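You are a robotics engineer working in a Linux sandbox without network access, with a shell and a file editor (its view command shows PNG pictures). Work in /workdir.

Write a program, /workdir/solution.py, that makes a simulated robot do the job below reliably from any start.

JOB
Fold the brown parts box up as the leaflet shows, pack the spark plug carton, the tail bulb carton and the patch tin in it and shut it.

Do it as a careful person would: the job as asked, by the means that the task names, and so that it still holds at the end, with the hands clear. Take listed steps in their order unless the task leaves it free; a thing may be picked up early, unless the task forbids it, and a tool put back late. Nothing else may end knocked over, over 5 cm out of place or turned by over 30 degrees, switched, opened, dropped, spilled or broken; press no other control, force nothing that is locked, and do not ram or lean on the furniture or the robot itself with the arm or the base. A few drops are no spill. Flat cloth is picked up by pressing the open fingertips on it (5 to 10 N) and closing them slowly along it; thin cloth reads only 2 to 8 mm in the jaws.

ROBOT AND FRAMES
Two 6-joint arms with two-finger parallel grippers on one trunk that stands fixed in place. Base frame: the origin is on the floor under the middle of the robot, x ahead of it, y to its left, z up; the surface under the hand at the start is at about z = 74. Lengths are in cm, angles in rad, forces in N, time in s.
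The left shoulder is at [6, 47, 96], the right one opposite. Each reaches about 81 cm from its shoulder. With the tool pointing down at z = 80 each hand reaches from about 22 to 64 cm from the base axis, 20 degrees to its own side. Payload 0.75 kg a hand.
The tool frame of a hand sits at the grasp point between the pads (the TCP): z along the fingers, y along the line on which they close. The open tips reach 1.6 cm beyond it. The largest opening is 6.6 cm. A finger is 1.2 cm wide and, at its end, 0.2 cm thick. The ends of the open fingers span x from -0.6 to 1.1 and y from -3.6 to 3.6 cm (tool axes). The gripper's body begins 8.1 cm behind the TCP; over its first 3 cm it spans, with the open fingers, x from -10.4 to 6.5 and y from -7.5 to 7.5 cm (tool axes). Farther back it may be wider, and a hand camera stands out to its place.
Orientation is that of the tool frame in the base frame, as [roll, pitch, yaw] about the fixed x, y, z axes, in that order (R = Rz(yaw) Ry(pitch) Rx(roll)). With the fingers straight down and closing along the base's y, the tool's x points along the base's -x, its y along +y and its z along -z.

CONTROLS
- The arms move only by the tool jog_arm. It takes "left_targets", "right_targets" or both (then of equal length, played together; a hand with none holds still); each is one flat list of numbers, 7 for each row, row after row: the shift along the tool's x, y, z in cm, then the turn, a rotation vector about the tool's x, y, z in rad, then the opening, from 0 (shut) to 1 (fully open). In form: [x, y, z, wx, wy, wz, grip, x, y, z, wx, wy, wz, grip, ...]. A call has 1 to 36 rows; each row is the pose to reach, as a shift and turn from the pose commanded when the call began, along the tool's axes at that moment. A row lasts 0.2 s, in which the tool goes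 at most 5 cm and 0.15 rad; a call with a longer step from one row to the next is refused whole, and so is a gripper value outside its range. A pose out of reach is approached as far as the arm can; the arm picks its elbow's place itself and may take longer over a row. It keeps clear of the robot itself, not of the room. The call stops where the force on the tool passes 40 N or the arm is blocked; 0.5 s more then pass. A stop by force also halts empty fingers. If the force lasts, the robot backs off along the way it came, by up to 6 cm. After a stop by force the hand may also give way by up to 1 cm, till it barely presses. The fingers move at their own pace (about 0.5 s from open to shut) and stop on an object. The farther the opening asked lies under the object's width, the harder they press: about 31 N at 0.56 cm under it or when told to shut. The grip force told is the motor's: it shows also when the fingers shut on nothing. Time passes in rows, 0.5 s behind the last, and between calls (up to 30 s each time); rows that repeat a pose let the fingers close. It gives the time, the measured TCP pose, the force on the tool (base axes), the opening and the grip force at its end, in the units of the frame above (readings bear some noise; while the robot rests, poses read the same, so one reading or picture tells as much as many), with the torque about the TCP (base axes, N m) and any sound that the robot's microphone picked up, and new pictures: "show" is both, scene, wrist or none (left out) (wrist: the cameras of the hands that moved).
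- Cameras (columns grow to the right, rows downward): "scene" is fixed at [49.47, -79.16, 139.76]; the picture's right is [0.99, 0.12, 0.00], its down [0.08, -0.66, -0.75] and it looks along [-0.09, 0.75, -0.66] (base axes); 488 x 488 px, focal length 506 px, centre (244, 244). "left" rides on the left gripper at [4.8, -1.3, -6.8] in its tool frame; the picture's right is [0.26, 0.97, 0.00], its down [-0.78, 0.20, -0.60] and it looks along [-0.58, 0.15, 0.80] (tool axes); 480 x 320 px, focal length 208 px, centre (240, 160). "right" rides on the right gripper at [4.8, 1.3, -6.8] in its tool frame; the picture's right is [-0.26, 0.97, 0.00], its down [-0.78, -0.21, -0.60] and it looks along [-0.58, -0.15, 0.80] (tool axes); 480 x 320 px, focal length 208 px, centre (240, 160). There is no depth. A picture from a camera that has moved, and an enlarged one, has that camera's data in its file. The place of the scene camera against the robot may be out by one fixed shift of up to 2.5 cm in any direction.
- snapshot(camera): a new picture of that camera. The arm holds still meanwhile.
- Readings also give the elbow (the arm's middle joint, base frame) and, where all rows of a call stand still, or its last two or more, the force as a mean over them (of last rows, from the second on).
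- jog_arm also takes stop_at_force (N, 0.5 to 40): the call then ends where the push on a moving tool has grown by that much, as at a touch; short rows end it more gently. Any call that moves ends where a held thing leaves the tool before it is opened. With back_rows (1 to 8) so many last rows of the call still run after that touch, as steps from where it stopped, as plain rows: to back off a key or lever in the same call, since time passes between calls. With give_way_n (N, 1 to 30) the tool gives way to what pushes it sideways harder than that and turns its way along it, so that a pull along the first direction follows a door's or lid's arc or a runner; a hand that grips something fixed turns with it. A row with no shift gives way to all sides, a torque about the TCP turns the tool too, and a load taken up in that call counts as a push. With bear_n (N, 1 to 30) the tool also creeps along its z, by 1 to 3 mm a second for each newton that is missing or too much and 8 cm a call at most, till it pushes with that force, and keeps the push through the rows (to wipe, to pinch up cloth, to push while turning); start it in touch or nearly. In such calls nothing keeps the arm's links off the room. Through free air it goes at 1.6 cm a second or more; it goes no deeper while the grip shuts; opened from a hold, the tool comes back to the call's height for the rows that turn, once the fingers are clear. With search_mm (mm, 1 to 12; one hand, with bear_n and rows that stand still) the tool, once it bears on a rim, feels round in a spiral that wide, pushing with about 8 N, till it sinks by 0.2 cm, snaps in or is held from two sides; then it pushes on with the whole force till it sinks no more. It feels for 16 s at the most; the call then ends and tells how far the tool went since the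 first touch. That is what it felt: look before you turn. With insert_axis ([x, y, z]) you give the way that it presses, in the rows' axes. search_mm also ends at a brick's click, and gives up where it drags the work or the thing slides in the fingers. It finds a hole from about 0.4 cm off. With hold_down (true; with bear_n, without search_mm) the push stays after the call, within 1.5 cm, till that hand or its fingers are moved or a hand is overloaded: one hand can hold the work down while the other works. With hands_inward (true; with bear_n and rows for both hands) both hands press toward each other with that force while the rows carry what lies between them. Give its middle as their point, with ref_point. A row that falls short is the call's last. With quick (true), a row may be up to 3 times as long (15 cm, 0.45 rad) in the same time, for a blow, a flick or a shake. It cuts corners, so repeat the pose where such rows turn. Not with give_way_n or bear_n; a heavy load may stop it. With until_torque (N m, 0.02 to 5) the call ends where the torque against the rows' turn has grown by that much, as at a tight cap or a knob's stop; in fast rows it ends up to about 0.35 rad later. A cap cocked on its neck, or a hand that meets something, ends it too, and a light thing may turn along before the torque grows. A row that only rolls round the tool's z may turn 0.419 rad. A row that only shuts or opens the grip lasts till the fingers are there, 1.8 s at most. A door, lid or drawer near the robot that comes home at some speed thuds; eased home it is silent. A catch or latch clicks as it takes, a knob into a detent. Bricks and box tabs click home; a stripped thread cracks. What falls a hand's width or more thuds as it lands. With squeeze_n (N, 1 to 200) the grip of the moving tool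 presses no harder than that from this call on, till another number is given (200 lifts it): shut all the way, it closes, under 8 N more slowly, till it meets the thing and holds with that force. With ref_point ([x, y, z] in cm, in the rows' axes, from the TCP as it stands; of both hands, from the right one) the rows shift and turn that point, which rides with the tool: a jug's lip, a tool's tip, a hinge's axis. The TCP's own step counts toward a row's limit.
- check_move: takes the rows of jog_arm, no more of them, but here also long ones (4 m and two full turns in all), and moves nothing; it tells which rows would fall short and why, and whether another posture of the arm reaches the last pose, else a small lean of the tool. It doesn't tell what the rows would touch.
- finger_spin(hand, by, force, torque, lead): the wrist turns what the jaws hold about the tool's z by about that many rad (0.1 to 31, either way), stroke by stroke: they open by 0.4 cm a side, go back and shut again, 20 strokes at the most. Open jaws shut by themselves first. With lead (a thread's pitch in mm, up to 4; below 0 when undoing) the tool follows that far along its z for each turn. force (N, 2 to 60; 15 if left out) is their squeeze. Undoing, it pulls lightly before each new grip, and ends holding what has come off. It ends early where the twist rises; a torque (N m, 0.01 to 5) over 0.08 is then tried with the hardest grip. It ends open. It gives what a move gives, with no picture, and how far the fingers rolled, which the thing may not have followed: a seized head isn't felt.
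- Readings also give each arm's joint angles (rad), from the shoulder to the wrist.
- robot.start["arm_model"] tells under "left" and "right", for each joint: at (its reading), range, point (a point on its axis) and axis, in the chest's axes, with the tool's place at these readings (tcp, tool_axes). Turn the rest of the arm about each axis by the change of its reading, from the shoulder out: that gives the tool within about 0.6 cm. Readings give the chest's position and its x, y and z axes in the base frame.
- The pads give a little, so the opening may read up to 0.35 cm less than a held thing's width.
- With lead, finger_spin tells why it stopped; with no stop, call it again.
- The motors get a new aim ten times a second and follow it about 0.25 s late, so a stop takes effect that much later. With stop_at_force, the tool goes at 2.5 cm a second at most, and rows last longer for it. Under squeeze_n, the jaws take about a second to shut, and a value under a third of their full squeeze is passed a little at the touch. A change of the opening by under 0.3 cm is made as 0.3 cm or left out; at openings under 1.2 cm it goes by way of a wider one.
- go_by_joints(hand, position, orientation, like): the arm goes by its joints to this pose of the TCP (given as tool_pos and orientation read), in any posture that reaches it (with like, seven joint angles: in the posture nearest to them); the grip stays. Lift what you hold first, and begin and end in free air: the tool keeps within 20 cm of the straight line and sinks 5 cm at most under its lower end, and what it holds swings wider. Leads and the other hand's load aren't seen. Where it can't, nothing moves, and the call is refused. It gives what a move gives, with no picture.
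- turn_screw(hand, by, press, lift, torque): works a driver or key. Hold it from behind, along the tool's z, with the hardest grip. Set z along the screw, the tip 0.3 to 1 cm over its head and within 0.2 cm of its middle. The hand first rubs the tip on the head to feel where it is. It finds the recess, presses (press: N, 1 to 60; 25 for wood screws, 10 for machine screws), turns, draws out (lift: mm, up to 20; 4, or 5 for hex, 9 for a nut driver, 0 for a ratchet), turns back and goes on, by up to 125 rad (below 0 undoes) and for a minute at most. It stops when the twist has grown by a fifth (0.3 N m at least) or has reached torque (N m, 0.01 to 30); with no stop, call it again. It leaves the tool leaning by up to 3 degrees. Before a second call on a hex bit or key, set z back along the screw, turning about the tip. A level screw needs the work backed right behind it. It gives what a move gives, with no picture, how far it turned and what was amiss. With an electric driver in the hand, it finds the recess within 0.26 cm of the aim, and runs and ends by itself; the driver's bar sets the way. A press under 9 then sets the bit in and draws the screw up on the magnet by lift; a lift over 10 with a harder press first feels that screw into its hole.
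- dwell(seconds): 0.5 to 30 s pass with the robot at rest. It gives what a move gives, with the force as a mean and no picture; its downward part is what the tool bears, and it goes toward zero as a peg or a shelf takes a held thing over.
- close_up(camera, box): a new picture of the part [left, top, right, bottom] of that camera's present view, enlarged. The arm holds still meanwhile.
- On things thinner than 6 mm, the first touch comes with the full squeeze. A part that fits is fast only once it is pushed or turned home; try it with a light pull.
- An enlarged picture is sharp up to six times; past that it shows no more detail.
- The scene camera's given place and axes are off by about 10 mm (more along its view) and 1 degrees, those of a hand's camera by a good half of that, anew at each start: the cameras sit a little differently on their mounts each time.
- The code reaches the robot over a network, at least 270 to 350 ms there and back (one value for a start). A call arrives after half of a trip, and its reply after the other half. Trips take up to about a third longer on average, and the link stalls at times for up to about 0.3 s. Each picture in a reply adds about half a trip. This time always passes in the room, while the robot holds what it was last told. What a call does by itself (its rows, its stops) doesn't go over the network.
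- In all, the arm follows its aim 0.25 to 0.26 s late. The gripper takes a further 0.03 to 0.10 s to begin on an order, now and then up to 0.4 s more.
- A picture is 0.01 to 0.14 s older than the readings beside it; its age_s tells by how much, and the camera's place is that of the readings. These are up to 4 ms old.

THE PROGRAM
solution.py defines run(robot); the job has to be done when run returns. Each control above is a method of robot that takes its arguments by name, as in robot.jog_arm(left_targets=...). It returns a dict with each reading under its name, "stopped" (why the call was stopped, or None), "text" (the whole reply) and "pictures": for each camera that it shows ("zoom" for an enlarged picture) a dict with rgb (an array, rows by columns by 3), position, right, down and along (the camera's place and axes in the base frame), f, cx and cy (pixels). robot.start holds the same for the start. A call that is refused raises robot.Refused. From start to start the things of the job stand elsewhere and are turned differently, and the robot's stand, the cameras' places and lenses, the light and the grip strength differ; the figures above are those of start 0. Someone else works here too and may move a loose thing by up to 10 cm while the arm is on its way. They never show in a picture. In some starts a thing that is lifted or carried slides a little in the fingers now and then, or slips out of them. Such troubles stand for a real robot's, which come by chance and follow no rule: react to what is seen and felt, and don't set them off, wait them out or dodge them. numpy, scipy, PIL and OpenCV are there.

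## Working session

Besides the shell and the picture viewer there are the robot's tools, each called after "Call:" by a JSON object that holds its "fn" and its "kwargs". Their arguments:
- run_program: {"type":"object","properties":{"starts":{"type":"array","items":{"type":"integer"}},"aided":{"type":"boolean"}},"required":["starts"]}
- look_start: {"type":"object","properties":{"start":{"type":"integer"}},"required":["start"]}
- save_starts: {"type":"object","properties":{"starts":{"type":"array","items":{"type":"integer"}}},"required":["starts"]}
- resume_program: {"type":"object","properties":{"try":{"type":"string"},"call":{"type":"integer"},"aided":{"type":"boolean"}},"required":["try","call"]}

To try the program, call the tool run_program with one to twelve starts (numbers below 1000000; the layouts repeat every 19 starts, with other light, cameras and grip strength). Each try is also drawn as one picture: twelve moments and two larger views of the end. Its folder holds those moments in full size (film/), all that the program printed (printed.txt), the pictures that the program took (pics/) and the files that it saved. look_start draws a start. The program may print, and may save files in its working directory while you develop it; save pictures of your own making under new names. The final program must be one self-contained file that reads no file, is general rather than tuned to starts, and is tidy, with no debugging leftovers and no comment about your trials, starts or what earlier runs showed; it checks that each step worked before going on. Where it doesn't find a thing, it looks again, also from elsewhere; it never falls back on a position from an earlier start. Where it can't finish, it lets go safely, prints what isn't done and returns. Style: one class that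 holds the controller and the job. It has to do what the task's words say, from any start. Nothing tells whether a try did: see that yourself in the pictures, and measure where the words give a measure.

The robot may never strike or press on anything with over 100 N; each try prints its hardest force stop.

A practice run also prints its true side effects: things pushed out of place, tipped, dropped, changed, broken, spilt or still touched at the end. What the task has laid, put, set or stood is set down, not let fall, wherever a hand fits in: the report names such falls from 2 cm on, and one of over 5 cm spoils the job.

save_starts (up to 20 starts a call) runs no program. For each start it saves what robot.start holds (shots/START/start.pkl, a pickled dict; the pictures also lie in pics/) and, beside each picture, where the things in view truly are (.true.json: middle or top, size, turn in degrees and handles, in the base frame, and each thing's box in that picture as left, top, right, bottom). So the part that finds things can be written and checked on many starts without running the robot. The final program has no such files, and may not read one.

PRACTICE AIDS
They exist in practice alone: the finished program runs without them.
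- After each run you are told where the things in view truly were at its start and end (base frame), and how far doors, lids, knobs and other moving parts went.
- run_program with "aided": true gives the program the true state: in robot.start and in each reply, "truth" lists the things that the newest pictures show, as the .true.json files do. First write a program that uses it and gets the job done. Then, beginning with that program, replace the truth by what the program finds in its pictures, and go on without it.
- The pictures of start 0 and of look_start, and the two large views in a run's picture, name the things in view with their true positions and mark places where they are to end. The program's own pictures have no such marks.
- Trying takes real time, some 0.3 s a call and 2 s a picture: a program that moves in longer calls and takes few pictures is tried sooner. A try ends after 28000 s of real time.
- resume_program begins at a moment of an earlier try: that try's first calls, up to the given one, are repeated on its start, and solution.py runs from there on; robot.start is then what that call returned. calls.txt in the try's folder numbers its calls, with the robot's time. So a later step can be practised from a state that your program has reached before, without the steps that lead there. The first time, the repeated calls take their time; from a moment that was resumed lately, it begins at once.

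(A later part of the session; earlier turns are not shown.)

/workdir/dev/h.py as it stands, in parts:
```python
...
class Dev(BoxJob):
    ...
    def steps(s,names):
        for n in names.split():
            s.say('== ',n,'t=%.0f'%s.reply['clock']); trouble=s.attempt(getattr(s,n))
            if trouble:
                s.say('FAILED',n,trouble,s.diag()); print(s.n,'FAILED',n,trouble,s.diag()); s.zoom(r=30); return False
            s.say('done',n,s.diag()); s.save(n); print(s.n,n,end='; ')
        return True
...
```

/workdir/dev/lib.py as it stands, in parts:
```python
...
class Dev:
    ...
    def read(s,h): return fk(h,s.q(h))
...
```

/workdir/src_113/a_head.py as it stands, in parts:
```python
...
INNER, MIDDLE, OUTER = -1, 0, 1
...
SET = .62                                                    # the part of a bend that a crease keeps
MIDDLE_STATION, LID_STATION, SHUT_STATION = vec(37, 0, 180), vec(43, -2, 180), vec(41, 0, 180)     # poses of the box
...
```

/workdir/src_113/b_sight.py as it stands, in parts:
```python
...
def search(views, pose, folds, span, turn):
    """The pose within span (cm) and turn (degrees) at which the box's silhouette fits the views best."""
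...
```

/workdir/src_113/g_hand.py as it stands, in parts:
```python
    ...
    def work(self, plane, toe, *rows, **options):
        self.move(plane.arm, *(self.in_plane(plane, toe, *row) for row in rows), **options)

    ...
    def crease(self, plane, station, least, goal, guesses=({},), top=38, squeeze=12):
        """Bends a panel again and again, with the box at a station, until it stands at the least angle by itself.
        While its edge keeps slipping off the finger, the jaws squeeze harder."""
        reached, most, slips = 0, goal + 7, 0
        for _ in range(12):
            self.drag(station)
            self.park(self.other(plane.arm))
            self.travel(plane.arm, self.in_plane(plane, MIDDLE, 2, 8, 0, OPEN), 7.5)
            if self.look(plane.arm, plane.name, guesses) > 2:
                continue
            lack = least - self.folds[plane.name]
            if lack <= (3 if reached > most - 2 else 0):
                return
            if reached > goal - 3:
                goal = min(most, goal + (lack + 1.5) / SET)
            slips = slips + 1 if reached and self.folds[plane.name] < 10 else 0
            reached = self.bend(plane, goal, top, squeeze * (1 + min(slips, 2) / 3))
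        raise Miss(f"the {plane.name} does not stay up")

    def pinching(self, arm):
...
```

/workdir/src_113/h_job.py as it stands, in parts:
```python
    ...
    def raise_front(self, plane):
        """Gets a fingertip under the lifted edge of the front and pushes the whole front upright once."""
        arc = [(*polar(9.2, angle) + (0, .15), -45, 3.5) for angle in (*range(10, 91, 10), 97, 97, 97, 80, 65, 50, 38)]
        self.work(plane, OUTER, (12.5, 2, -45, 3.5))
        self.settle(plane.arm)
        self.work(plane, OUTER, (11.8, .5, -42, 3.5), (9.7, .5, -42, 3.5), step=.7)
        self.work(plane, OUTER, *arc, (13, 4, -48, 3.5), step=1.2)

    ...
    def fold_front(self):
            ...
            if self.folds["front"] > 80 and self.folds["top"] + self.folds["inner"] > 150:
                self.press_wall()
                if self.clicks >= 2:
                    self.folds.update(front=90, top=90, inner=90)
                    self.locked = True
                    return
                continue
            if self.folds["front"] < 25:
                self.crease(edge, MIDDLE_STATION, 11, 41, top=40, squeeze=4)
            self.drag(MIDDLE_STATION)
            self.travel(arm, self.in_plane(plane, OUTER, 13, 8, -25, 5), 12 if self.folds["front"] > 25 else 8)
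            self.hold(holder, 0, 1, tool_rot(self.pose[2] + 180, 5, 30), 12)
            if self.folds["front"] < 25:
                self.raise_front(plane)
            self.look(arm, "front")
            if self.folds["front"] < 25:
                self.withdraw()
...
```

```bash
cd /workdir && cat > tools/fstat.py <<'EOF'
import re,glob,sys
lo=int(sys.argv[1]) if len(sys.argv)>1 else 80
for f in sorted(glob.glob('/workdir/runs/*/log.txt')):
    r=f.split('/')[-2]
    if int(r.split('_')[0])<lo: continue
    L=open(f).read().split('\n')
    i0=[i for i,l in enumerate(L) if '==  fold_front' in l or '== fold_front' in l]
    if not i0: continue
    i1=[i for i,l in enumerate(L) if re.search('(done|FAILED) fold_front',l)]
    S=L[i0[0]:(i1[0]+1 if i1 else None)]
    def a(l,n):
        m=re.search(r'\b'+n+r'=(-?\d+)(/(-?\d+))?',l); return 0 if not m else int(m.group(3) or m.group(1))
    out=[]
    for l in S:
        m=re.match(r'\s*\d+\s+[lr] \[([^\]]*)\] in \[([^\]]*)\]',l)
        if m:
            row=[float(x) for x in m.group(1).split()]; toe=[float(x) for x in m.group(2).split()]
            if len(row)==7 and row[2]>15 and row[1]==.3: out.append(f"({toe[0]:.1f}:{a(l,'top')}/{a(l,'inner')})")
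            if abs(row[0]+1.9)<.01 and abs(row[1]-4.5)<.01: out.append(f"P(z{toe[1]:.1f} {a(l,'top')}/{a(l,'inner')})")
        if "look ('front',)" in l: out.append(f"F{a(l,'front')}:{a(l,'top')}/{a(l,'inner')}")
        if 'click' in l: out.append('C'*l.count('click'))
        if 'FAILED' in l or 'WITHDRAW' in l: out.append('!!')
    print(r.replace('_start',':'),' '.join(out))
EOF
python3 tools/fstat.py 84
```

```text
084:22 (-0.8:32/15) F33:15/1 P(z3.4 98/51) CC
084:23 (-0.5:0/0) (-0.6:32/15) F34:15/1 P(z3.8 97/39) CC
084:24 (-0.2:0/0) (-0.6:0/0) (-0.8:0/0) (-0.7:18/32) F34:6/16 P(z4.3 90/44) CC
084:25 (-0.6:0/0) (-0.3:0/0) (-0.5:0/0) (-0.9:30/18) F31:14/6 P(z3.7 98/44) CC
084:26 (-0.7:22/28) F33:9/12 P(z4.3 97/34) CC
084:27 (-0.3:0/8) (-0.5:12/39) F32:0/19 P(z4.8 39/89) F47:32/70 P(z4.1 40/103) F46:32/70 P(z3.8 43/104) F46:32/70 P(z4.1 40/102) F45:32/70 P(z3.3 46/110) F48:33/71 P(z4.0 41/103) !! F52:33/72 P(z3.6 44/104) F42:32/70 P(z3.8 45/104) F41:32/75 P(z3.5 47/108) !! F52:32/76 P(z3.1 48/108) F48:32/75 P(z4.0 40/103) !! F46:31/74 P(z4.1 40/103) F52:33/76 P(z3.8 43/106) F45:32/75 P(z3.8 43/105) F52:33/76 P(z3.4 42/108) !! F46:32/76 P(z4.2 39/102) F52:33/76 P(z3.8 42/104) !! F43:32/74 P(z3.3 46/107) F45:32/75 P(z3.8 42/106) F52:33/76 P(z3.5 45/109) !! !!
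084:28 (-0.6:33/15) F33:15/1 P(z3.8 98/40) CC
084:29 (-0.2:2/9) F35:4/11 P(z4.0 97/35) CC
084:32 (-0.4:0/0) (-0.5:0/0) (-0.3:0/0) (-0.8:33/15) F33:16/4 P(z3.7 98/41) CC
084:34 (-0.5:2/8) (-0.3:15/32) F31:4/15 P(z3.7 97/44) CC
084:36 (-0.8:0/0) (-0.5:18/32) F34:6/15 P(z3.3 97/49) CC
084:37 (-0.9:29/20) F32:13/8 P(z3.7 98/47) CC
085:27 (-0.8:0/0) (-0.8:31/16) F32:14/4 !! F52:36/8 CC
092:38 (-0.0:0/0) (-0.6:31/15) F35:14/1 P(z3.7 97/50) CC
092:39 (-0.5:0/0) (-0.7:0/0) (-0.9:33/15) F34:15/1 P(z3.8 97/45) CC
092:40 (-0.7:0/0) (-0.7:0/0) (-0.6:0/0) (-0.7:32/15) F35:15/1 P(z4.3 88/50) CC
092:43 (-0.8:26/15) (-0.7:29/13) F35:13/1 P(z5.1 91/18) CC
092:44 (-0.1:0/0) (-0.5:25/15) F36:11/1 P(z3.8 97/49) CC
092:46 (-0.8:0/0) (-0.7:25/23) F34:10/10 P(z3.6 97/46) CC
092:48 (-1.0:26/15) (-0.6:28/12) F34:13/1 P(z4.9 90/26) CC
092:49 (-0.4:29/15) F34:12/1 P(z3.5 98/46) CC
092:50 (-0.5:0/0) (-0.6:0/0) (-0.7:2/0) (-0.9:32/15) F35:15/1 P(z3.6 97/47) CC
092:52 (-0.5:26/15) F34:11/1 P(z3.1 98/60) CC
092:55 (-0.7:0/0) (-0.5:0/0) (-0.5:0/0) (-0.8:35/15) F34:17/1 P(z3.5 97/48) CC
100:501 (-0.9:27/14) (-0.6:27/11) F36:12/1 P(z4.1 98/43) CC
100:526 (-0.5:0/0) (-0.4:0/0) (-0.9:29/16) F35:13/4 P(z3.1 97/52) !! F46:53/26 P(z3.4 97/53) CC
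100:537 (-0.5:24/15) F36:10/4 P(z3.6 98/46) CC
100:54 (-0.2:0/0) (-0.9:0/0) (-0.5:0/0) (-0.6:31/14) F34:14/1 P(z3.7 98/43) CC
100:542 (-0.7:0/0) (-0.7:0/0) (-0.7:33/15) F35:16/1 P(z3.6 98/50) CC
100:553 (-0.7:25/16) F36:11/4 P(z3.7 97/47) CC
100:561 (-0.5:25/14) (-0.7:30/13) F35:14/1 P(z3.7 97/45) CC
100:571 (-0.6:0/0) (-0.7:32/15) F32:14/0 P(z3.3 97/50) CC
100:575 (-0.4:0/0) (-0.8:26/15) (-0.4:28/13) F35:13/1 P(z3.6 98/45) CC
100:582 (-0.8:26/15) (-0.4:30/14) F35:14/1 P(z3.4 98/46) CC
100:591 (-0.9:26/15) (-0.6:29/12) F35:13/1 P(z3.8 98/47) CC
100:593 (-0.3:3/5) (-0.7:20/24) F34:8/10 P(z3.5 97/50) CC
101:608 (-0.5:0/0) (-0.5:0/0) (-0.6:32/15) F32:14/1 P(z3.5 98/51) CC
101:611 (-0.7:0/0) (-0.5:0/0) (-0.5:31/15) F35:14/1 P(z3.5 98/50) CC
101:612 (-0.2:27/15) (-0.1:26/13) F37:12/1 P(z3.8 98/44) CC
101:614 (-0.9:16/27) F34:4/12 P(z3.7 91/59) CC
101:615 (-0.7:27/14) (-0.9:31/12) F35:14/1 P(z4.7 92/30) CC
101:616 (-0.7:2/0) (-0.4:2/0) (-0.5:2/0) (-0.5:2/0) (-0.6:2/0) (-1.0:29/16) F33:13/4 P(z3.9 97/43) CC
101:617 (-0.8:26/15) (-0.3:28/12) F36:13/1 P(z3.4 97/52) CC
101:619 (-0.7:0/0) (-0.6:0/0) (-0.6:0/0) (-0.4:0/0) (-0.4:18/31) F33:6/14 P(z3.5 96/51) CC
101:621 (-0.7:0/0) (-0.3:30/16) F32:13/4 P(z3.3 97/50) CC
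101:623 (-0.7:27/14) (-0.4:26/11) (-0.6:26/11) F37:12/1 P(z3.8 97/48) CC
101:625 (-0.4:0/0) (-0.5:0/0) (-0.6:32/15) F34:14/1 P(z3.5 97/48) CC
105:608 (-0.7:29/15) F34:13/1 P(z3.7 97/49) CC
105:609 (-0.7:0/0) (-0.7:0/0) (-0.8:0/0) (-0.7:25/25) F32:11/11 P(z4.4 91/43) CC
105:615 (-0.7:25/14) (-0.8:30/13) F36:14/1 P(z4.6 86/40) CC
105:623 (-0.8:27/15) (-0.5:31/13) F36:15/1 P(z3.9 98/47) CC
105:625 (-0.8:22/19) F34:9/7 P(z3.5 97/49) CC
105:626 (-0.7:21/21) F35:8/9 P(z3.8 98/40) CC
105:629 (-0.8:0/0) (-0.8:0/0) (-0.8:0/0) (-0.8:0/0) (-0.9:0/0) (-0.8:25/22) F33:11/9 P(z3.6 98/49) CC
105:630 (-0.6:0/0) (-0.9:32/15) F34:15/1 P(z3.6 97/51) CC
105:631 (-0.6:26/15) (-0.8:27/12) F35:13/1 P(z3.6 97/46) CC
105:632 (-0.3:0/0) (-0.4:0/0) (-0.6:32/15) F34:15/1 P(z3.5 98/50) CC
105:637 (-0.7:0/0) (-0.7:0/0) (-0.6:32/15) F35:15/1 P(z3.7 97/47) CC
105:639 (-0.3:26/18) F33:11/6 P(z4.2 98/40) CC
109:716 (-0.7:26/15) F36:12/1 P(z3.5 97/47) CC
112:716 (-0.5:0/0) (-0.7:22/15) (-0.7:24/13) (-0.8:29/13) F34:13/1 P(z3.8 97/43) CC
112:735 (-0.9:28/15) (-0.3:26/10) F37:13/1 P(z4.7 91/28) CC
112:754 (-0.7:0/0) (-0.7:0/0) (-0.4:0/0) (-0.6:21/29) F32:8/13 P(z3.0 97/52) CC
112:773 (-0.7:26/15) (-0.8:30/12) F35:14/1 P(z3.6 98/42) CC
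```

```bash
cd /workdir && python3 - <<'EOF'
import re,glob,collections
import numpy as np
rows=[]
for f in sorted(glob.glob('runs/*/log.txt')):
    if int(f.split('/')[1].split('_')[0])<92: continue
    for l in open(f):
        if "look ('inner',)" in l:
            g=lambda n:(lambda m:(0,0) if not m else (int(m.group(1)),int(m.group(2))))(re.search(r'\b'+n+r'=(-?\d+)/(-?\d+)',l))
            t,i,fr=g('top'),g('inner'),g('front')
            rows.append((t[1]*1.13+i[1]+2.2*fr[1],i[0]))
rows=np.array(rows)
print(collections.Counter(int(m) for t,m in rows if t<2))
print(sorted((round(t),int(m)) for t,m in rows if t>=2))
EOF
grep -h -E '\[ *9.7 +0.5 ' runs/10[0-9]*/log.txt runs/112*/log.txt | sed -E 's/.*out \[([^]]*)\].*F (\[[^]]*\]).*/\1 \2/' | tr -s ' ' | tr '\n' ';'
```

```text
Counter({0: 107})
[(5, 7), (7, 9), (9, 9), (9, 10), (9, 10), (9, 10), (9, 10), (9, 12), (10, 9), (10, 10), (10, 10), (10, 10), (10, 10), (10, 10), (10, 10), (10, 10), (10, 10), (10, 11), (10, 11), (10, 11), (10, 11), (10, 12), (10, 12), (10, 14), (11, 11), (11, 11), (11, 12), (11, 12), (11, 12), (11, 12), (11, 13), (12, 12), (12, 12), (12, 12), (12, 13), (13, 13), (13, 13), (13, 14), (14, 12), (14, 13), (14, 13), (14, 13), (14, 13), (14, 13), (14, 14), (14, 14), (14, 14), (14, 14), (14, 14), (14, 14), (14, 14), (14, 14), (14, 14), (14, 15), (15, 14), (15, 14), (15, 14), (15, 14), (15, 15), (15, 15), (15, 17), (15, 17), (16, 16), (16, 16), (16, 17), (17, 16), (17, 18), (18, 18), (19, 18), (19, 19), (19, 20), (20, 20)]
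10.01 0.33 [ 3 -2 1];9.95 0.38 [ 1 -1 2];9.74 0.35 [2 0 1];9.71 0.56 [ 3 -2 1];9.91 0.44 [ 2 -1 1];9.84 0.41 [ 1 -2 2];9.89 0.34 [ 2 -1 2];9.81 0.3 [ 3 -2 4];10.13 0.32 [ 2 -2 2];9.92 0.37 [ 2 -1 1];9.84 0.41 [ 2 -1 0];9.83 0.45 [ 3 -1 1];10.23 0.38 [ 2 -3 4];9.8 0.33 [ 1 -1 1];9.86 0.46 [2 0 1];9.77 0.31 [ 1 -1 2];9.96 0.34 [ 1 -2 1];9.8 0.43 [ 3 -2 2];9.87 0.36 [ 2 -1 1];10.09 0.17 [ 2 -1 1];9.68 0.34 [ 1 -2 2];9.97 0.52 [ 1 -2 2];9.86 0.4 [ 1 -1 1];9.76 0.44 [1 0 1];9.97 0.26 [ 2 -2 0];10.06 0.47 [ 2 -1 1];9.86 0.52 [ 1 -1 1];9.97 0.44 [ 1 -1 2];9.65 0.37 [1 0 1];9.68 0.49 [ 2 -1 2];9.85 0.42 [ 1 -1 1];9.79 0.41 [ 3 -2 2];9.86 0.42 [1 0 2];9.7 0.55 [ 1 -1 2];9.9 0.4 [ 2 -1 1];9.9 0.42 [1 0 2];9.78 0.45 [ 2 -1 1];9.98 0.57 [ 1 -2 1];9.67 0.54 [1 0 2];9.91 0.41 [ 1 -2 2];
```

```bash
cd /workdir && cat dev/x2.py && python3 - <<'EOF'
import re
p='src/g_hand.py'; s=open(p).read()
old='''            if reached > goal - 3:
                goal = min(most, goal + (lack + 1.5) / SET)
            slips = slips + 1 if reached and self.folds[plane.name] < 10 else 0
'''
new='''            slips = slips + 1 if reached and self.folds[plane.name] < 10 else 0
            if reached > goal - 3 and not slips:
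                goal = min(most, goal + (lack + 1.5) / SET)
'''
assert old in s; open(p,'w').write(s.replace(old,new))
p='src/h_job.py'; s=open(p).read()
old='self.crease(edge, MIDDLE_STATION, 11, 41, top=40, squeeze=4)'
assert old in s; s=s.replace(old,'self.crease(edge, MIDDLE_STATION, 6, 32, top=28, squeeze=4)')
old='''        self.work(plane, OUTER, (11.8, .5, -42, 3.5), (9.7, .5, -42, 3.5), step=.7)
'''
assert old in s; s=s.replace(old,'''        self.work(plane, OUTER, (11.8, .1, -42, 3.5, 2), (9.7, .1, -42, 3.5, 2), step=.7)
''')
open(p,'w').write(s)
EOF
cat > dev/x13.py <<'EOF'
def run(robot):
    d=Dev(robot); d.steps('calibrate clear_table fold_sides fold_ears fold_front')
EOF
tools/mk.sh x13
```

```text
def run(robot):
    d=Dev(robot)
    if d.steps('calibrate clear_table fold_sides fold_ears fold_front fold_lid_flaps raise_back pack shut'): d.finish()
```

```bash
cd /workdir && cp src_113/g_hand.py src/g_hand.py && sed -i 's/self.crease(edge, MIDDLE_STATION, 6, 32, top=28, squeeze=4)/self.crease(edge, MIDDLE_STATION, 6, 36, top=28, squeeze=4)/' src/h_job.py && diff -r src src_113; tools/mk.sh x13
```

```text
diff -r src/h_job.py src_113/h_job.py
59c59
<         self.work(plane, OUTER, (11.8, .1, -42, 3.5, 2), (9.7, .1, -42, 3.5, 2), step=.7)
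---
>         self.work(plane, OUTER, (11.8, .5, -42, 3.5), (9.7, .5, -42, 3.5), step=.7)
122c122
<                 self.crease(edge, MIDDLE_STATION, 6, 36, top=28, squeeze=4)
---
>                 self.crease(edge, MIDDLE_STATION, 11, 41, top=40, squeeze=4)
```

Call:
{"fn": "run_program", "kwargs": {"starts": [800,27,24,34,36,614,619,754,609,629,593,735], "aided": true}}

```text
start 800: the program ran to its end; ended at 1121 s after 443 calls; force stops 0; side effects: none; picture: runs/119_start800/film.png
truly, at the start (base frame, cm): brown parts box middle [46.4, 1.6, 74.1], turned 13.0 degrees; spark plug carton middle [28.2, 33.7, 75.2], turned 90.0 degrees; brown parts box inside top [46.3, 1.7, 74.3], turned 13.0 degrees; tail bulb carton middle [45.5, 43.5, 75.3], turned -152.0 degrees; patch tin middle [27.2, -21.5, 75.0], turned 177.0 degrees; brown parts box left front ear middle [36.8, -11.2, 74.1], turned to -0.0 degrees (shut 90.0, open 0.0); brown parts box left side middle [34.5, -1.2, 74.1], turned to 0.0 degrees (shut 90.0, open 0.0); brown parts box lid flap middle [39.8, 30.0, 74.1], turned to 0.0 degrees (shut 90.0, open 0.0); brown parts box front wall middle [48.7, -8.4, 74.1], turned to -0.0 degrees (shut 90.0, open 0.0); brown parts box lid middle [41.9, 21.0, 74.1], turned to 0.0 degrees (shut 90.0, open 0.0); brown parts box wall top middle [49.4, -11.2, 74.1], turned to -0.0 degrees (shut 90.0, open 0.0); brown parts box right lid wing middle [52.7, 23.8, 74.1], turned to 0.0 degrees (shut 90.0, open 0.0); brown parts box inner wall middle [50.0, -14.0, 74.1], turned to -0.0 degrees (shut 90.0, open 0.0); brown parts box left back ear middle [32.2, 8.7, 74.1], turned to 0.0 degrees (shut 90.0, open 0.0); brown parts box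 left lid wing middle [30.9, 18.7, 74.1], turned to 0.0 degrees (shut 90.0, open 0.0); brown parts box back wall middle [44.1, 11.5, 74.1], turned to -0.0 degrees (shut 90.0, open 0.0)
truly, at the end (base frame, cm): brown parts box middle [37.9, -0.3, 74.2], turned -1.0 degrees; spark plug carton middle [55.0, 46.7, 75.2], turned 179.0 degrees; brown parts box inside top [37.9, -0.2, 74.3], turned -1.0 degrees; tail bulb carton middle [45.5, 43.5, 75.3], turned -152.0 degrees; patch tin middle [44.0, -47.2, 75.0], turned 180.0 degrees; brown parts box wall top middle [37.8, -7.7, 79.3], turned to 79.9 degrees (shut 90.0, open 0.0); brown parts box inner wall middle [37.8, -7.3, 76.9], turned to 99.2 degrees (shut 90.0, open 0.0); brown parts box front wall middle [37.8, -8.0, 76.7], turned to 89.5 degrees (shut 90.0, open 0.0); brown parts box right front ear middle [44.5, -7.8, 76.7], turned to 89.6 degrees (shut 90.0, open 0.0); brown parts box left front ear middle [31.0, -7.6, 76.7], turned to 89.6 degrees (shut 90.0, open 0.0); brown parts box right side middle [47.5, -0.5, 76.7], turned to 89.9 degrees (shut 90.0, open 0.0); brown parts box left side middle [28.2, -0.2, 76.7], turned to 90.0 degrees (shut 90.0, open 0.0); brown parts box right back ear middle [44.8, 7.0, 76.7], turned to 87.0 degrees (shut 90.0, open 0.0); brown parts box left back ear middle [31.2, 7.2, 76.7], turned to 87.5 degrees (shut 90.0, open 0.0); brown parts box back wall middle [38.0, 9.9, 74.2], turned to -0.1 degrees (shut 90.0, open 0.0); brown parts box lid flap middle [38.3, 28.8, 74.2], turned to 0.1 degrees (shut 90.0, open 0.0)
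truly, parts that move: brown parts box left front ear turns from 90 (shut) to 0 (open) degrees: -0 at the start, -40.4 to 151.6 on the way, 89.6 at the end; brown parts box left side turns from 90 (shut) to 0 (open) degrees: 0 at the start, 0 to 149.8 on the way, 90 at the end; brown parts box lid flap turns from 90 (shut) to 0 (open) degrees: 0 at the start, 0 to 0.1 on the way, 0.1 at the end; brown parts box front wall turns from 90 (shut) to 0 (open) degrees: -0 at the start, -2.8 to 90.6 on the way, 89.5 at the end; brown parts box lid turns from 90 (shut) to 0 (open) degrees: 0 at the start, -0.5 to 1.6 on the way, 0 at the end; brown parts box wall top turns from 90 (shut) to 0 (open) degrees: -0 at the start, -0 to 97.4 on the way, 79.9 at the end; brown parts box right lid wing turns from 90 (shut) to 0 (open) degrees: 0 at the start, 0 to 0.1 on the way, 0.1 at the end; brown parts box inner wall turns from 90 (shut) to 0 (open) degrees: -0 at the start, -1 to 109 on the way, 99.2 at the end
40 calibrate; 66 clear_table; 300 fold_sides; 380 fold_ears; 443 fold_front;

start 27: the program ran to its end; ended at 1071 s after 433 calls; force stops 0; side effects: none; picture: runs/119_start27/film.png
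truly, at the start (base frame, cm): brown parts box middle [41.2, -2.1, 74.1], turned -157.0 degrees; spark plug carton middle [38.1, 38.7, 75.2], turned 15.0 degrees; brown parts box inside top [41.3, -2.2, 74.3], turned -157.0 degrees; tail bulb carton middle [47.7, 28.5, 75.3], turned -175.0 degrees; patch tin middle [49.1, -41.9, 75.0], turned 65.0 degrees; brown parts box inner wall middle [35.0, 12.7, 74.1], turned to -0.0 degrees (shut 90.0, open 0.0); brown parts box wall top middle [36.1, 10.0, 74.1], turned to -0.0 degrees (shut 90.0, open 0.0); brown parts box right side middle [29.9, -6.8, 74.1], turned to 0.0 degrees (shut 90.0, open 0.0); brown parts box front wall middle [37.2, 7.4, 74.1], turned to -0.0 degrees (shut 90.0, open 0.0); brown parts box right back ear middle [33.9, -16.1, 74.1], turned to 0.0 degrees (shut 90.0, open 0.0); brown parts box left front ear middle [48.5, 12.1, 74.1], turned to -0.0 degrees (shut 90.0, open 0.0); brown parts box back wall middle [45.1, -11.5, 74.1], turned to -0.0 degrees (shut 90.0, open 0.0); brown parts box right front ear middle [26.0, 2.7, 74.1], turned to -0.0 degrees (shut 90.0, open 0.0); brown parts box right lid wing middle [38.7, -25.0, 74.1], turned to 0.0 degrees (shut 90.0, open 0.0); brown parts box lid middle [48.9, -20.4, 74.1], turned to 0.0 degrees (shut 90.0, open 0.0); brown parts box left side middle [52.5, 2.7, 74.1], turned to 0.0 degrees (shut 90.0, open 0.0)
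truly, at the end (base frame, cm): brown parts box middle [37.5, 0.4, 74.2], turned -179.0 degrees; spark plug carton middle [43.4, 47.3, 75.2], turned 1.0 degrees; brown parts box inside top [37.5, 0.2, 74.3], turned -179.0 degrees; tail bulb carton middle [53.2, 47.4, 75.3], turned -179.0 degrees; patch tin middle [49.1, -41.9, 75.0], turned 65.0 degrees; brown parts box wall top middle [37.4, 7.7, 79.3], turned to 79.5 degrees (shut 90.0, open 0.0); brown parts box inner wall middle [37.4, 7.4, 76.9], turned to 99.6 degrees (shut 90.0, open 0.0); brown parts box front wall middle [37.4, 8.1, 76.7], turned to 89.5 degrees (shut 90.0, open 0.0); brown parts box left front ear middle [44.2, 7.8, 76.8], turned to 89.6 degrees (shut 90.0, open 0.0); brown parts box left side middle [47.2, 0.5, 76.7], turned to 88.8 degrees (shut 90.0, open 0.0); brown parts box right side middle [27.8, 0.2, 76.7], turned to 90.0 degrees (shut 90.0, open 0.0); brown parts box left back ear middle [44.5, -7.0, 76.8], turned to 87.0 degrees (shut 90.0, open 0.0); brown parts box right back ear middle [30.8, -7.1, 76.7], turned to 87.9 degrees (shut 90.0, open 0.0); brown parts box back wall middle [37.7, -9.8, 74.2], turned to -0.1 degrees (shut 90.0, open 0.0); brown parts box lid middle [37.8, -19.5, 74.1], turned to 0.1 degrees (shut 90.0, open 0.0); brown parts box left lid wing middle [49.0, -19.7, 74.2], turned to 0.1 degrees (shut 90.0, open 0.0)
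truly, parts that move: brown parts box inner wall turns from 90 (shut) to 0 (open) degrees: -0 at the start, -1.3 to 106.7 on the way, 99.6 at the end; brown parts box wall top turns from 90 (shut) to 0 (open) degrees: -0 at the start, -0.2 to 97.4 on the way, 79.5 at the end; brown parts box right side turns from 90 (shut) to 0 (open) degrees: 0 at the start, 0 to 149.1 on the way, 90 at the end; brown parts box front wall turns from 90 (shut) to 0 (open) degrees: -0 at the start, -1.7 to 90.6 on the way, 89.5 at the end; brown parts box right back ear turns from 90 (shut) to 0 (open) degrees: 0 at the start, -37.3 to 151.4 on the way, 87.9 at the end; brown parts box left front ear turns from 90 (shut) to 0 (open) degrees: -0 at the start, -22.8 to 150.9 on the way, 89.6 at the end; brown parts box back wall turns from 90 (shut) to 0 (open) degrees: -0 at the start, -1.7 to 0.3 on the way, -0.1 at the end; brown parts box right front ear turns from 90 (shut) to 0 (open) degrees: -0 at the start, -37.3 to 151.2 on the way, 89.6 at the end
42 calibrate; 68 clear_table; 304 fold_sides; 382 fold_ears; 433 fold_front;

start 24: the program ran to its end; ended at 1212 s after 491 calls; force stops 1, the hardest at 40 N; side effects: none; picture: runs/119_start24/film.png
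truly, at the start (base frame, cm): brown parts box middle [44.8, 17.2, 74.1], turned 150.0 degrees; spark plug carton middle [29.0, 36.7, 75.2], turned -131.0 degrees; brown parts box inside top [44.7, 17.0, 74.3], turned 150.0 degrees; tail bulb carton middle [54.2, 43.1, 75.3], turned -140.0 degrees; patch tin middle [48.5, -29.6, 75.0], turned -14.0 degrees; brown parts box right front ear middle [39.4, 32.1, 74.1], turned to -0.0 degrees (shut 90.0, open 0.0); brown parts box inner wall middle [52.8, 31.0, 74.1], turned to -0.0 degrees (shut 90.0, open 0.0); brown parts box wall top middle [51.4, 28.5, 74.1], turned to -0.0 degrees (shut 90.0, open 0.0); brown parts box front wall middle [49.9, 26.0, 74.1], turned to -0.0 degrees (shut 90.0, open 0.0); brown parts box lid middle [34.9, -0.1, 74.1], turned to 0.0 degrees (shut 90.0, open 0.0); brown parts box right lid wing middle [25.0, 5.2, 74.1], turned to 0.0 degrees (shut 90.0, open 0.0); brown parts box lid flap middle [30.2, -8.1, 74.1], turned to 0.0 degrees (shut 90.0, open 0.0); brown parts box right side middle [34.2, 23.3, 74.1], turned to 0.0 degrees (shut 90.0, open 0.0); brown parts box back wall middle [39.7, 8.3, 74.1], turned to -0.0 degrees (shut 90.0, open 0.0); brown parts box right back ear middle [29.2, 14.5, 74.1], turned to 0.0 degrees (shut 90.0, open 0.0); brown parts box left lid wing middle [44.4, -5.9, 74.1], turned to 0.0 degrees (shut 90.0, open 0.0)
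truly, at the end (base frame, cm): brown parts box middle [37.7, 0.2, 74.2], turned 180.0 degrees; spark plug carton middle [43.8, 47.4, 75.2], turned -180.0 degrees; brown parts box inside top [37.7, 0.0, 74.3], turned 180.0 degrees; tail bulb carton middle [54.2, 43.1, 75.3], turned -140.0 degrees; patch tin middle [44.9, -46.7, 75.0], turned 1.0 degrees; brown parts box wall top middle [37.7, 7.5, 79.3], turned to 80.4 degrees (shut 90.0, open 0.0); brown parts box inner wall middle [37.7, 7.1, 76.9], turned to 98.7 degrees (shut 90.0, open 0.0); brown parts box front wall middle [37.7, 7.9, 76.7], turned to 89.5 degrees (shut 90.0, open 0.0); brown parts box left side middle [47.3, 0.1, 76.7], turned to 90.0 degrees (shut 90.0, open 0.0); brown parts box right side middle [28.0, 0.2, 76.7], turned to 89.9 degrees (shut 90.0, open 0.0); brown parts box left back ear middle [44.4, -7.4, 76.7], turned to 86.1 degrees (shut 90.0, open 0.0); brown parts box right back ear middle [30.8, -7.2, 76.7], turned to 88.4 degrees (shut 90.0, open 0.0); brown parts box back wall middle [37.6, -10.1, 74.2], turned to -0.1 degrees (shut 90.0, open 0.0); brown parts box lid middle [37.5, -19.8, 74.1], turned to 0.0 degrees (shut 90.0, open 0.0); brown parts box left lid wing middle [48.7, -20.1, 74.2], turned to 0.8 degrees (shut 90.0, open 0.0); brown parts box right lid wing middle [26.4, -20.0, 74.2], turned to 0.1 degrees (shut 90.0, open 0.0)
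truly, parts that move: brown parts box right front ear turns from 90 (shut) to 0 (open) degrees: -0 at the start, -34.4 to 151.8 on the way, 89.6 at the end; brown parts box inner wall turns from 90 (shut) to 0 (open) degrees: -0 at the start, -1.3 to 109 on the way, 98.7 at the end; brown parts box wall top turns from 90 (shut) to 0 (open) degrees: -0 at the start, -0.2 to 97.3 on the way, 80.4 at the end; brown parts box front wall turns from 90 (shut) to 0 (open) degrees: -0 at the start, -1.7 to 90.5 on the way, 89.5 at the end; brown parts box lid turns from 90 (shut) to 0 (open) degrees: 0 at the start, -0.5 to 2.6 on the way, 0 at the end; brown parts box right lid wing turns from 90 (shut) to 0 (open) degrees: 0 at the start, 0 to 0.1 on the way, 0.1 at the end; brown parts box lid flap turns from 90 (shut) to 0 (open) degrees: 0 at the start, 0 to 0.2 on the way, 0.2 at the end; brown parts box right side turns from 90 (shut) to 0 (open) degrees: 0 at the start, 0 to 148.4 on the way, 89.9 at the end
40 calibrate; 69 clear_table; 326 fold_sides; 411 fold_ears; 445 WITHDRAW the hand was stopped; 491 fold_front;

start 34: the program ran to its end; ended at 1280 s after 531 calls; force stops 4, the hardest at 40 N; side effects: none; picture: runs/119_start34/film.png
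truly, at the start (base frame, cm): brown parts box middle [39.9, 0.5, 74.1], turned -163.0 degrees; spark plug carton middle [39.3, 38.8, 75.2], turned 155.0 degrees; brown parts box inside top [39.9, 0.3, 74.3], turned -163.0 degrees; tail bulb carton middle [35.6, 28.6, 75.3], turned 108.0 degrees; patch tin middle [30.5, -37.9, 75.0], turned 158.0 degrees; brown parts box inner wall middle [35.2, 15.7, 74.1], turned to -0.0 degrees (shut 90.0, open 0.0); brown parts box wall top middle [36.0, 13.0, 74.1], turned to -0.0 degrees (shut 90.0, open 0.0); brown parts box front wall middle [36.9, 10.2, 74.1], turned to -0.0 degrees (shut 90.0, open 0.0); brown parts box left front ear middle [48.5, 13.8, 74.1], turned to -0.0 degrees (shut 90.0, open 0.0); brown parts box right side middle [28.2, -3.1, 74.1], turned to 0.0 degrees (shut 90.0, open 0.0); brown parts box right back ear middle [31.2, -12.8, 74.1], turned to 0.0 degrees (shut 90.0, open 0.0); brown parts box right front ear middle [25.2, 6.7, 74.1], turned to -0.0 degrees (shut 90.0, open 0.0); brown parts box left side middle [51.5, 4.0, 74.1], turned to 0.0 degrees (shut 90.0, open 0.0); brown parts box back wall middle [42.9, -9.3, 74.1], turned to -0.0 degrees (shut 90.0, open 0.0); brown parts box right lid wing middle [35.1, -22.2, 74.1], turned to 0.0 degrees (shut 90.0, open 0.0); brown parts box lid middle [45.7, -18.6, 74.1], turned to 0.0 degrees (shut 90.0, open 0.0)
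truly, at the end (base frame, cm): brown parts box middle [37.6, 0.1, 74.2], turned -180.0 degrees; spark plug carton middle [43.8, 47.3, 75.2], turned -179.0 degrees; brown parts box inside top [37.6, -0.1, 74.3], turned -180.0 degrees; tail bulb carton middle [53.2, 47.6, 75.3], turned -179.0 degrees; patch tin middle [44.9, -46.6, 75.0], turned 180.0 degrees; brown parts box wall top middle [37.6, 7.4, 79.3], turned to 80.2 degrees (shut 90.0, open 0.0); brown parts box inner wall middle [37.6, 7.0, 76.9], turned to 98.8 degrees (shut 90.0, open 0.0); brown parts box front wall middle [37.6, 7.7, 76.7], turned to 89.5 degrees (shut 90.0, open 0.0); brown parts box left front ear middle [44.3, 7.4, 76.7], turned to 89.6 degrees (shut 90.0, open 0.0); brown parts box right front ear middle [30.9, 7.3, 76.7], turned to 89.6 degrees (shut 90.0, open 0.0); brown parts box left side middle [47.3, 0.1, 76.7], turned to 89.9 degrees (shut 90.0, open 0.0); brown parts box right side middle [28.0, 0.0, 76.7], turned to 90.0 degrees (shut 90.0, open 0.0); brown parts box left back ear middle [44.5, -7.4, 76.7], turned to 86.4 degrees (shut 90.0, open 0.0); brown parts box right back ear middle [30.9, -7.4, 76.7], turned to 88.1 degrees (shut 90.0, open 0.0); brown parts box right lid wing middle [26.6, -20.3, 74.2], turned to 0.1 degrees (shut 90.0, open 0.0); brown parts box back wall middle [37.7, -10.2, 74.2], turned to -0.1 degrees (shut 90.0, open 0.0)
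truly, parts that move: brown parts box inner wall turns from 90 (shut) to 0 (open) degrees: -0 at the start, -1.3 to 107.1 on the way, 98.8 at the end; brown parts box wall top turns from 90 (shut) to 0 (open) degrees: -0 at the start, -0.1 to 97.3 on the way, 80.2 at the end; brown parts box front wall turns from 90 (shut) to 0 (open) degrees: -0 at the start, -1.5 to 90.5 on the way, 89.5 at the end; brown parts box left front ear turns from 90 (shut) to 0 (open) degrees: -0 at the start, -26.5 to 150.9 on the way, 89.6 at the end; brown parts box right side turns from 90 (shut) to 0 (open) degrees: 0 at the start, 0 to 148.5 on the way, 90 at the end; brown parts box right back ear turns from 90 (shut) to 0 (open) degrees: 0 at the start, -35.2 to 151.9 on the way, 88.1 at the end; brown parts box right front ear turns from 90 (shut) to 0 (open) degrees: -0 at the start, -35.3 to 151.6 on the way, 89.6 at the end; brown parts box left side turns from 90 (shut) to 0 (open) degrees: 0 at the start, 0 to 145.7 on the way, 89.9 at the end
40 calibrate; 92 clear_table; 302 fold_sides; 380 fold_ears; 418 WITHDRAW the hand was stopped; 440 WITHDRAW the hand was stopped; 462 WITHDRAW the hand was stopped; 486 WITHDRAW the hand was stopped; 531 fold_front;

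start 36: the program ran to its end; ended at 1410 s after 603 calls; force stops 0; side effects: none; picture: runs/119_start36/film.png
truly, at the start (base frame, cm): brown parts box middle [39.6, 4.1, 74.1], turned -160.0 degrees; spark plug carton middle [32.5, 31.2, 75.2], turned 96.0 degrees; brown parts box inside top [39.6, 4.0, 74.3], turned -160.0 degrees; tail bulb carton middle [46.8, 35.1, 75.3], turned -47.0 degrees; patch tin middle [33.7, -30.9, 75.0], turned 126.0 degrees; brown parts box right back ear middle [31.5, -9.5, 74.1], turned to 0.0 degrees (shut 90.0, open 0.0); brown parts box back wall middle [43.0, -5.5, 74.1], turned to -0.0 degrees (shut 90.0, open 0.0); brown parts box right side middle [28.1, 0.1, 74.1], turned to 0.0 degrees (shut 90.0, open 0.0); brown parts box right lid wing middle [35.8, -18.7, 74.1], turned to 0.0 degrees (shut 90.0, open 0.0); brown parts box lid middle [46.2, -14.6, 74.1], turned to 0.0 degrees (shut 90.0, open 0.0); brown parts box left front ear middle [47.7, 17.9, 74.1], turned to -0.0 degrees (shut 90.0, open 0.0); brown parts box inner wall middle [34.3, 19.2, 74.1], turned to -0.0 degrees (shut 90.0, open 0.0); brown parts box right front ear middle [24.7, 9.7, 74.1], turned to -0.0 degrees (shut 90.0, open 0.0); brown parts box wall top middle [35.2, 16.5, 74.1], turned to -0.0 degrees (shut 90.0, open 0.0); brown parts box left back ear middle [54.5, -1.4, 74.1], turned to 0.0 degrees (shut 90.0, open 0.0); brown parts box front wall middle [36.2, 13.8, 74.1], turned to -0.0 degrees (shut 90.0, open 0.0)
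truly, at the end (base frame, cm): brown parts box middle [37.1, 0.6, 74.2], turned -179.0 degrees; spark plug carton middle [54.0, 47.4, 75.2], turned -180.0 degrees; brown parts box inside top [37.1, 0.4, 74.3], turned -179.0 degrees; tail bulb carton middle [43.7, 47.4, 75.3], turned 1.0 degrees; patch tin middle [44.0, -46.7, 75.0], turned -179.0 degrees; brown parts box wall top middle [37.1, 7.9, 79.3], turned to 80.0 degrees (shut 90.0, open 0.0); brown parts box inner wall middle [37.1, 7.6, 76.9], turned to 99.1 degrees (shut 90.0, open 0.0); brown parts box front wall middle [37.1, 8.3, 76.7], turned to 89.5 degrees (shut 90.0, open 0.0); brown parts box left side middle [46.8, 0.7, 76.7], turned to 88.8 degrees (shut 90.0, open 0.0); brown parts box right side middle [27.5, 0.5, 76.7], turned to 89.9 degrees (shut 90.0, open 0.0); brown parts box left back ear middle [44.1, -6.8, 76.8], turned to 86.8 degrees (shut 90.0, open 0.0); brown parts box right back ear middle [30.4, -6.9, 76.7], turned to 87.6 degrees (shut 90.0, open 0.0); brown parts box back wall middle [37.3, -9.6, 74.2], turned to -0.1 degrees (shut 90.0, open 0.0); brown parts box lid flap middle [37.5, -28.6, 74.2], turned to 0.2 degrees (shut 90.0, open 0.0); brown parts box lid middle [37.4, -19.3, 74.1], turned to 0.0 degrees (shut 90.0, open 0.0); brown parts box right lid wing middle [26.3, -19.8, 74.2], turned to 0.1 degrees (shut 90.0, open 0.0)
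truly, parts that move: brown parts box right back ear turns from 90 (shut) to 0 (open) degrees: 0 at the start, -29.4 to 151.2 on the way, 87.6 at the end; brown parts box back wall turns from 90 (shut) to 0 (open) degrees: -0 at the start, -1.7 to 0.3 on the way, -0.1 at the end; brown parts box right side turns from 90 (shut) to 0 (open) degrees: 0 at the start, 0 to 147.2 on the way, 89.9 at the end; brown parts box right lid wing turns from 90 (shut) to 0 (open) degrees: 0 at the start, 0 to 0.1 on the way, 0.1 at the end; brown parts box lid turns from 90 (shut) to 0 (open) degrees: 0 at the start, -0.5 to 1.5 on the way, 0 at the end; brown parts box left front ear turns from 90 (shut) to 0 (open) degrees: -0 at the start, -18.5 to 151.1 on the way, 89.6 at the end; brown parts box inner wall turns from 90 (shut) to 0 (open) degrees: -0 at the start, -1 to 104.3 on the way, 99.1 at the end; brown parts box right front ear turns from 90 (shut) to 0 (open) degrees: -0 at the start, -29.5 to 151.4 on the way, 89.6 at the end
38 calibrate; 98 clear_table; 430 fold_sides; 511 fold_ears; 603 fold_front;

start 614: the program ran to its end; ended at 1370 s after 572 calls; force stops 6, the hardest at 46 N; side effects: none; picture: runs/119_start614/film.png
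truly, at the start (base frame, cm): brown parts box middle [47.3, 9.0, 74.1], turned 149.0 degrees; spark plug carton middle [37.5, 33.4, 75.2], turned 68.0 degrees; brown parts box inside top [47.2, 8.8, 74.3], turned 149.0 degrees; tail bulb carton middle [57.8, 36.0, 75.3], turned 88.0 degrees; patch tin middle [50.1, -28.6, 75.0], turned -137.0 degrees; brown parts box right lid wing middle [27.4, -2.8, 74.1], turned to 0.0 degrees (shut 90.0, open 0.0); brown parts box lid middle [37.2, -8.2, 74.1], turned to 0.0 degrees (shut 90.0, open 0.0); brown parts box right back ear middle [31.6, 6.4, 74.1], turned to 0.0 degrees (shut 90.0, open 0.0); brown parts box lid flap middle [32.5, -16.2, 74.1], turned to 0.0 degrees (shut 90.0, open 0.0); brown parts box back wall middle [42.1, 0.2, 74.1], turned to -0.0 degrees (shut 90.0, open 0.0); brown parts box right side middle [36.8, 15.2, 74.1], turned to 0.0 degrees (shut 90.0, open 0.0); brown parts box left lid wing middle [46.6, -14.1, 74.1], turned to 0.0 degrees (shut 90.0, open 0.0); brown parts box right front ear middle [42.0, 24.0, 74.1], turned to -0.0 degrees (shut 90.0, open 0.0); brown parts box left back ear middle [52.7, -6.0, 74.1], turned to 0.0 degrees (shut 90.0, open 0.0); brown parts box inner wall middle [55.4, 22.7, 74.1], turned to -0.0 degrees (shut 90.0, open 0.0); brown parts box wall top middle [54.0, 20.3, 74.1], turned to -0.0 degrees (shut 90.0, open 0.0)
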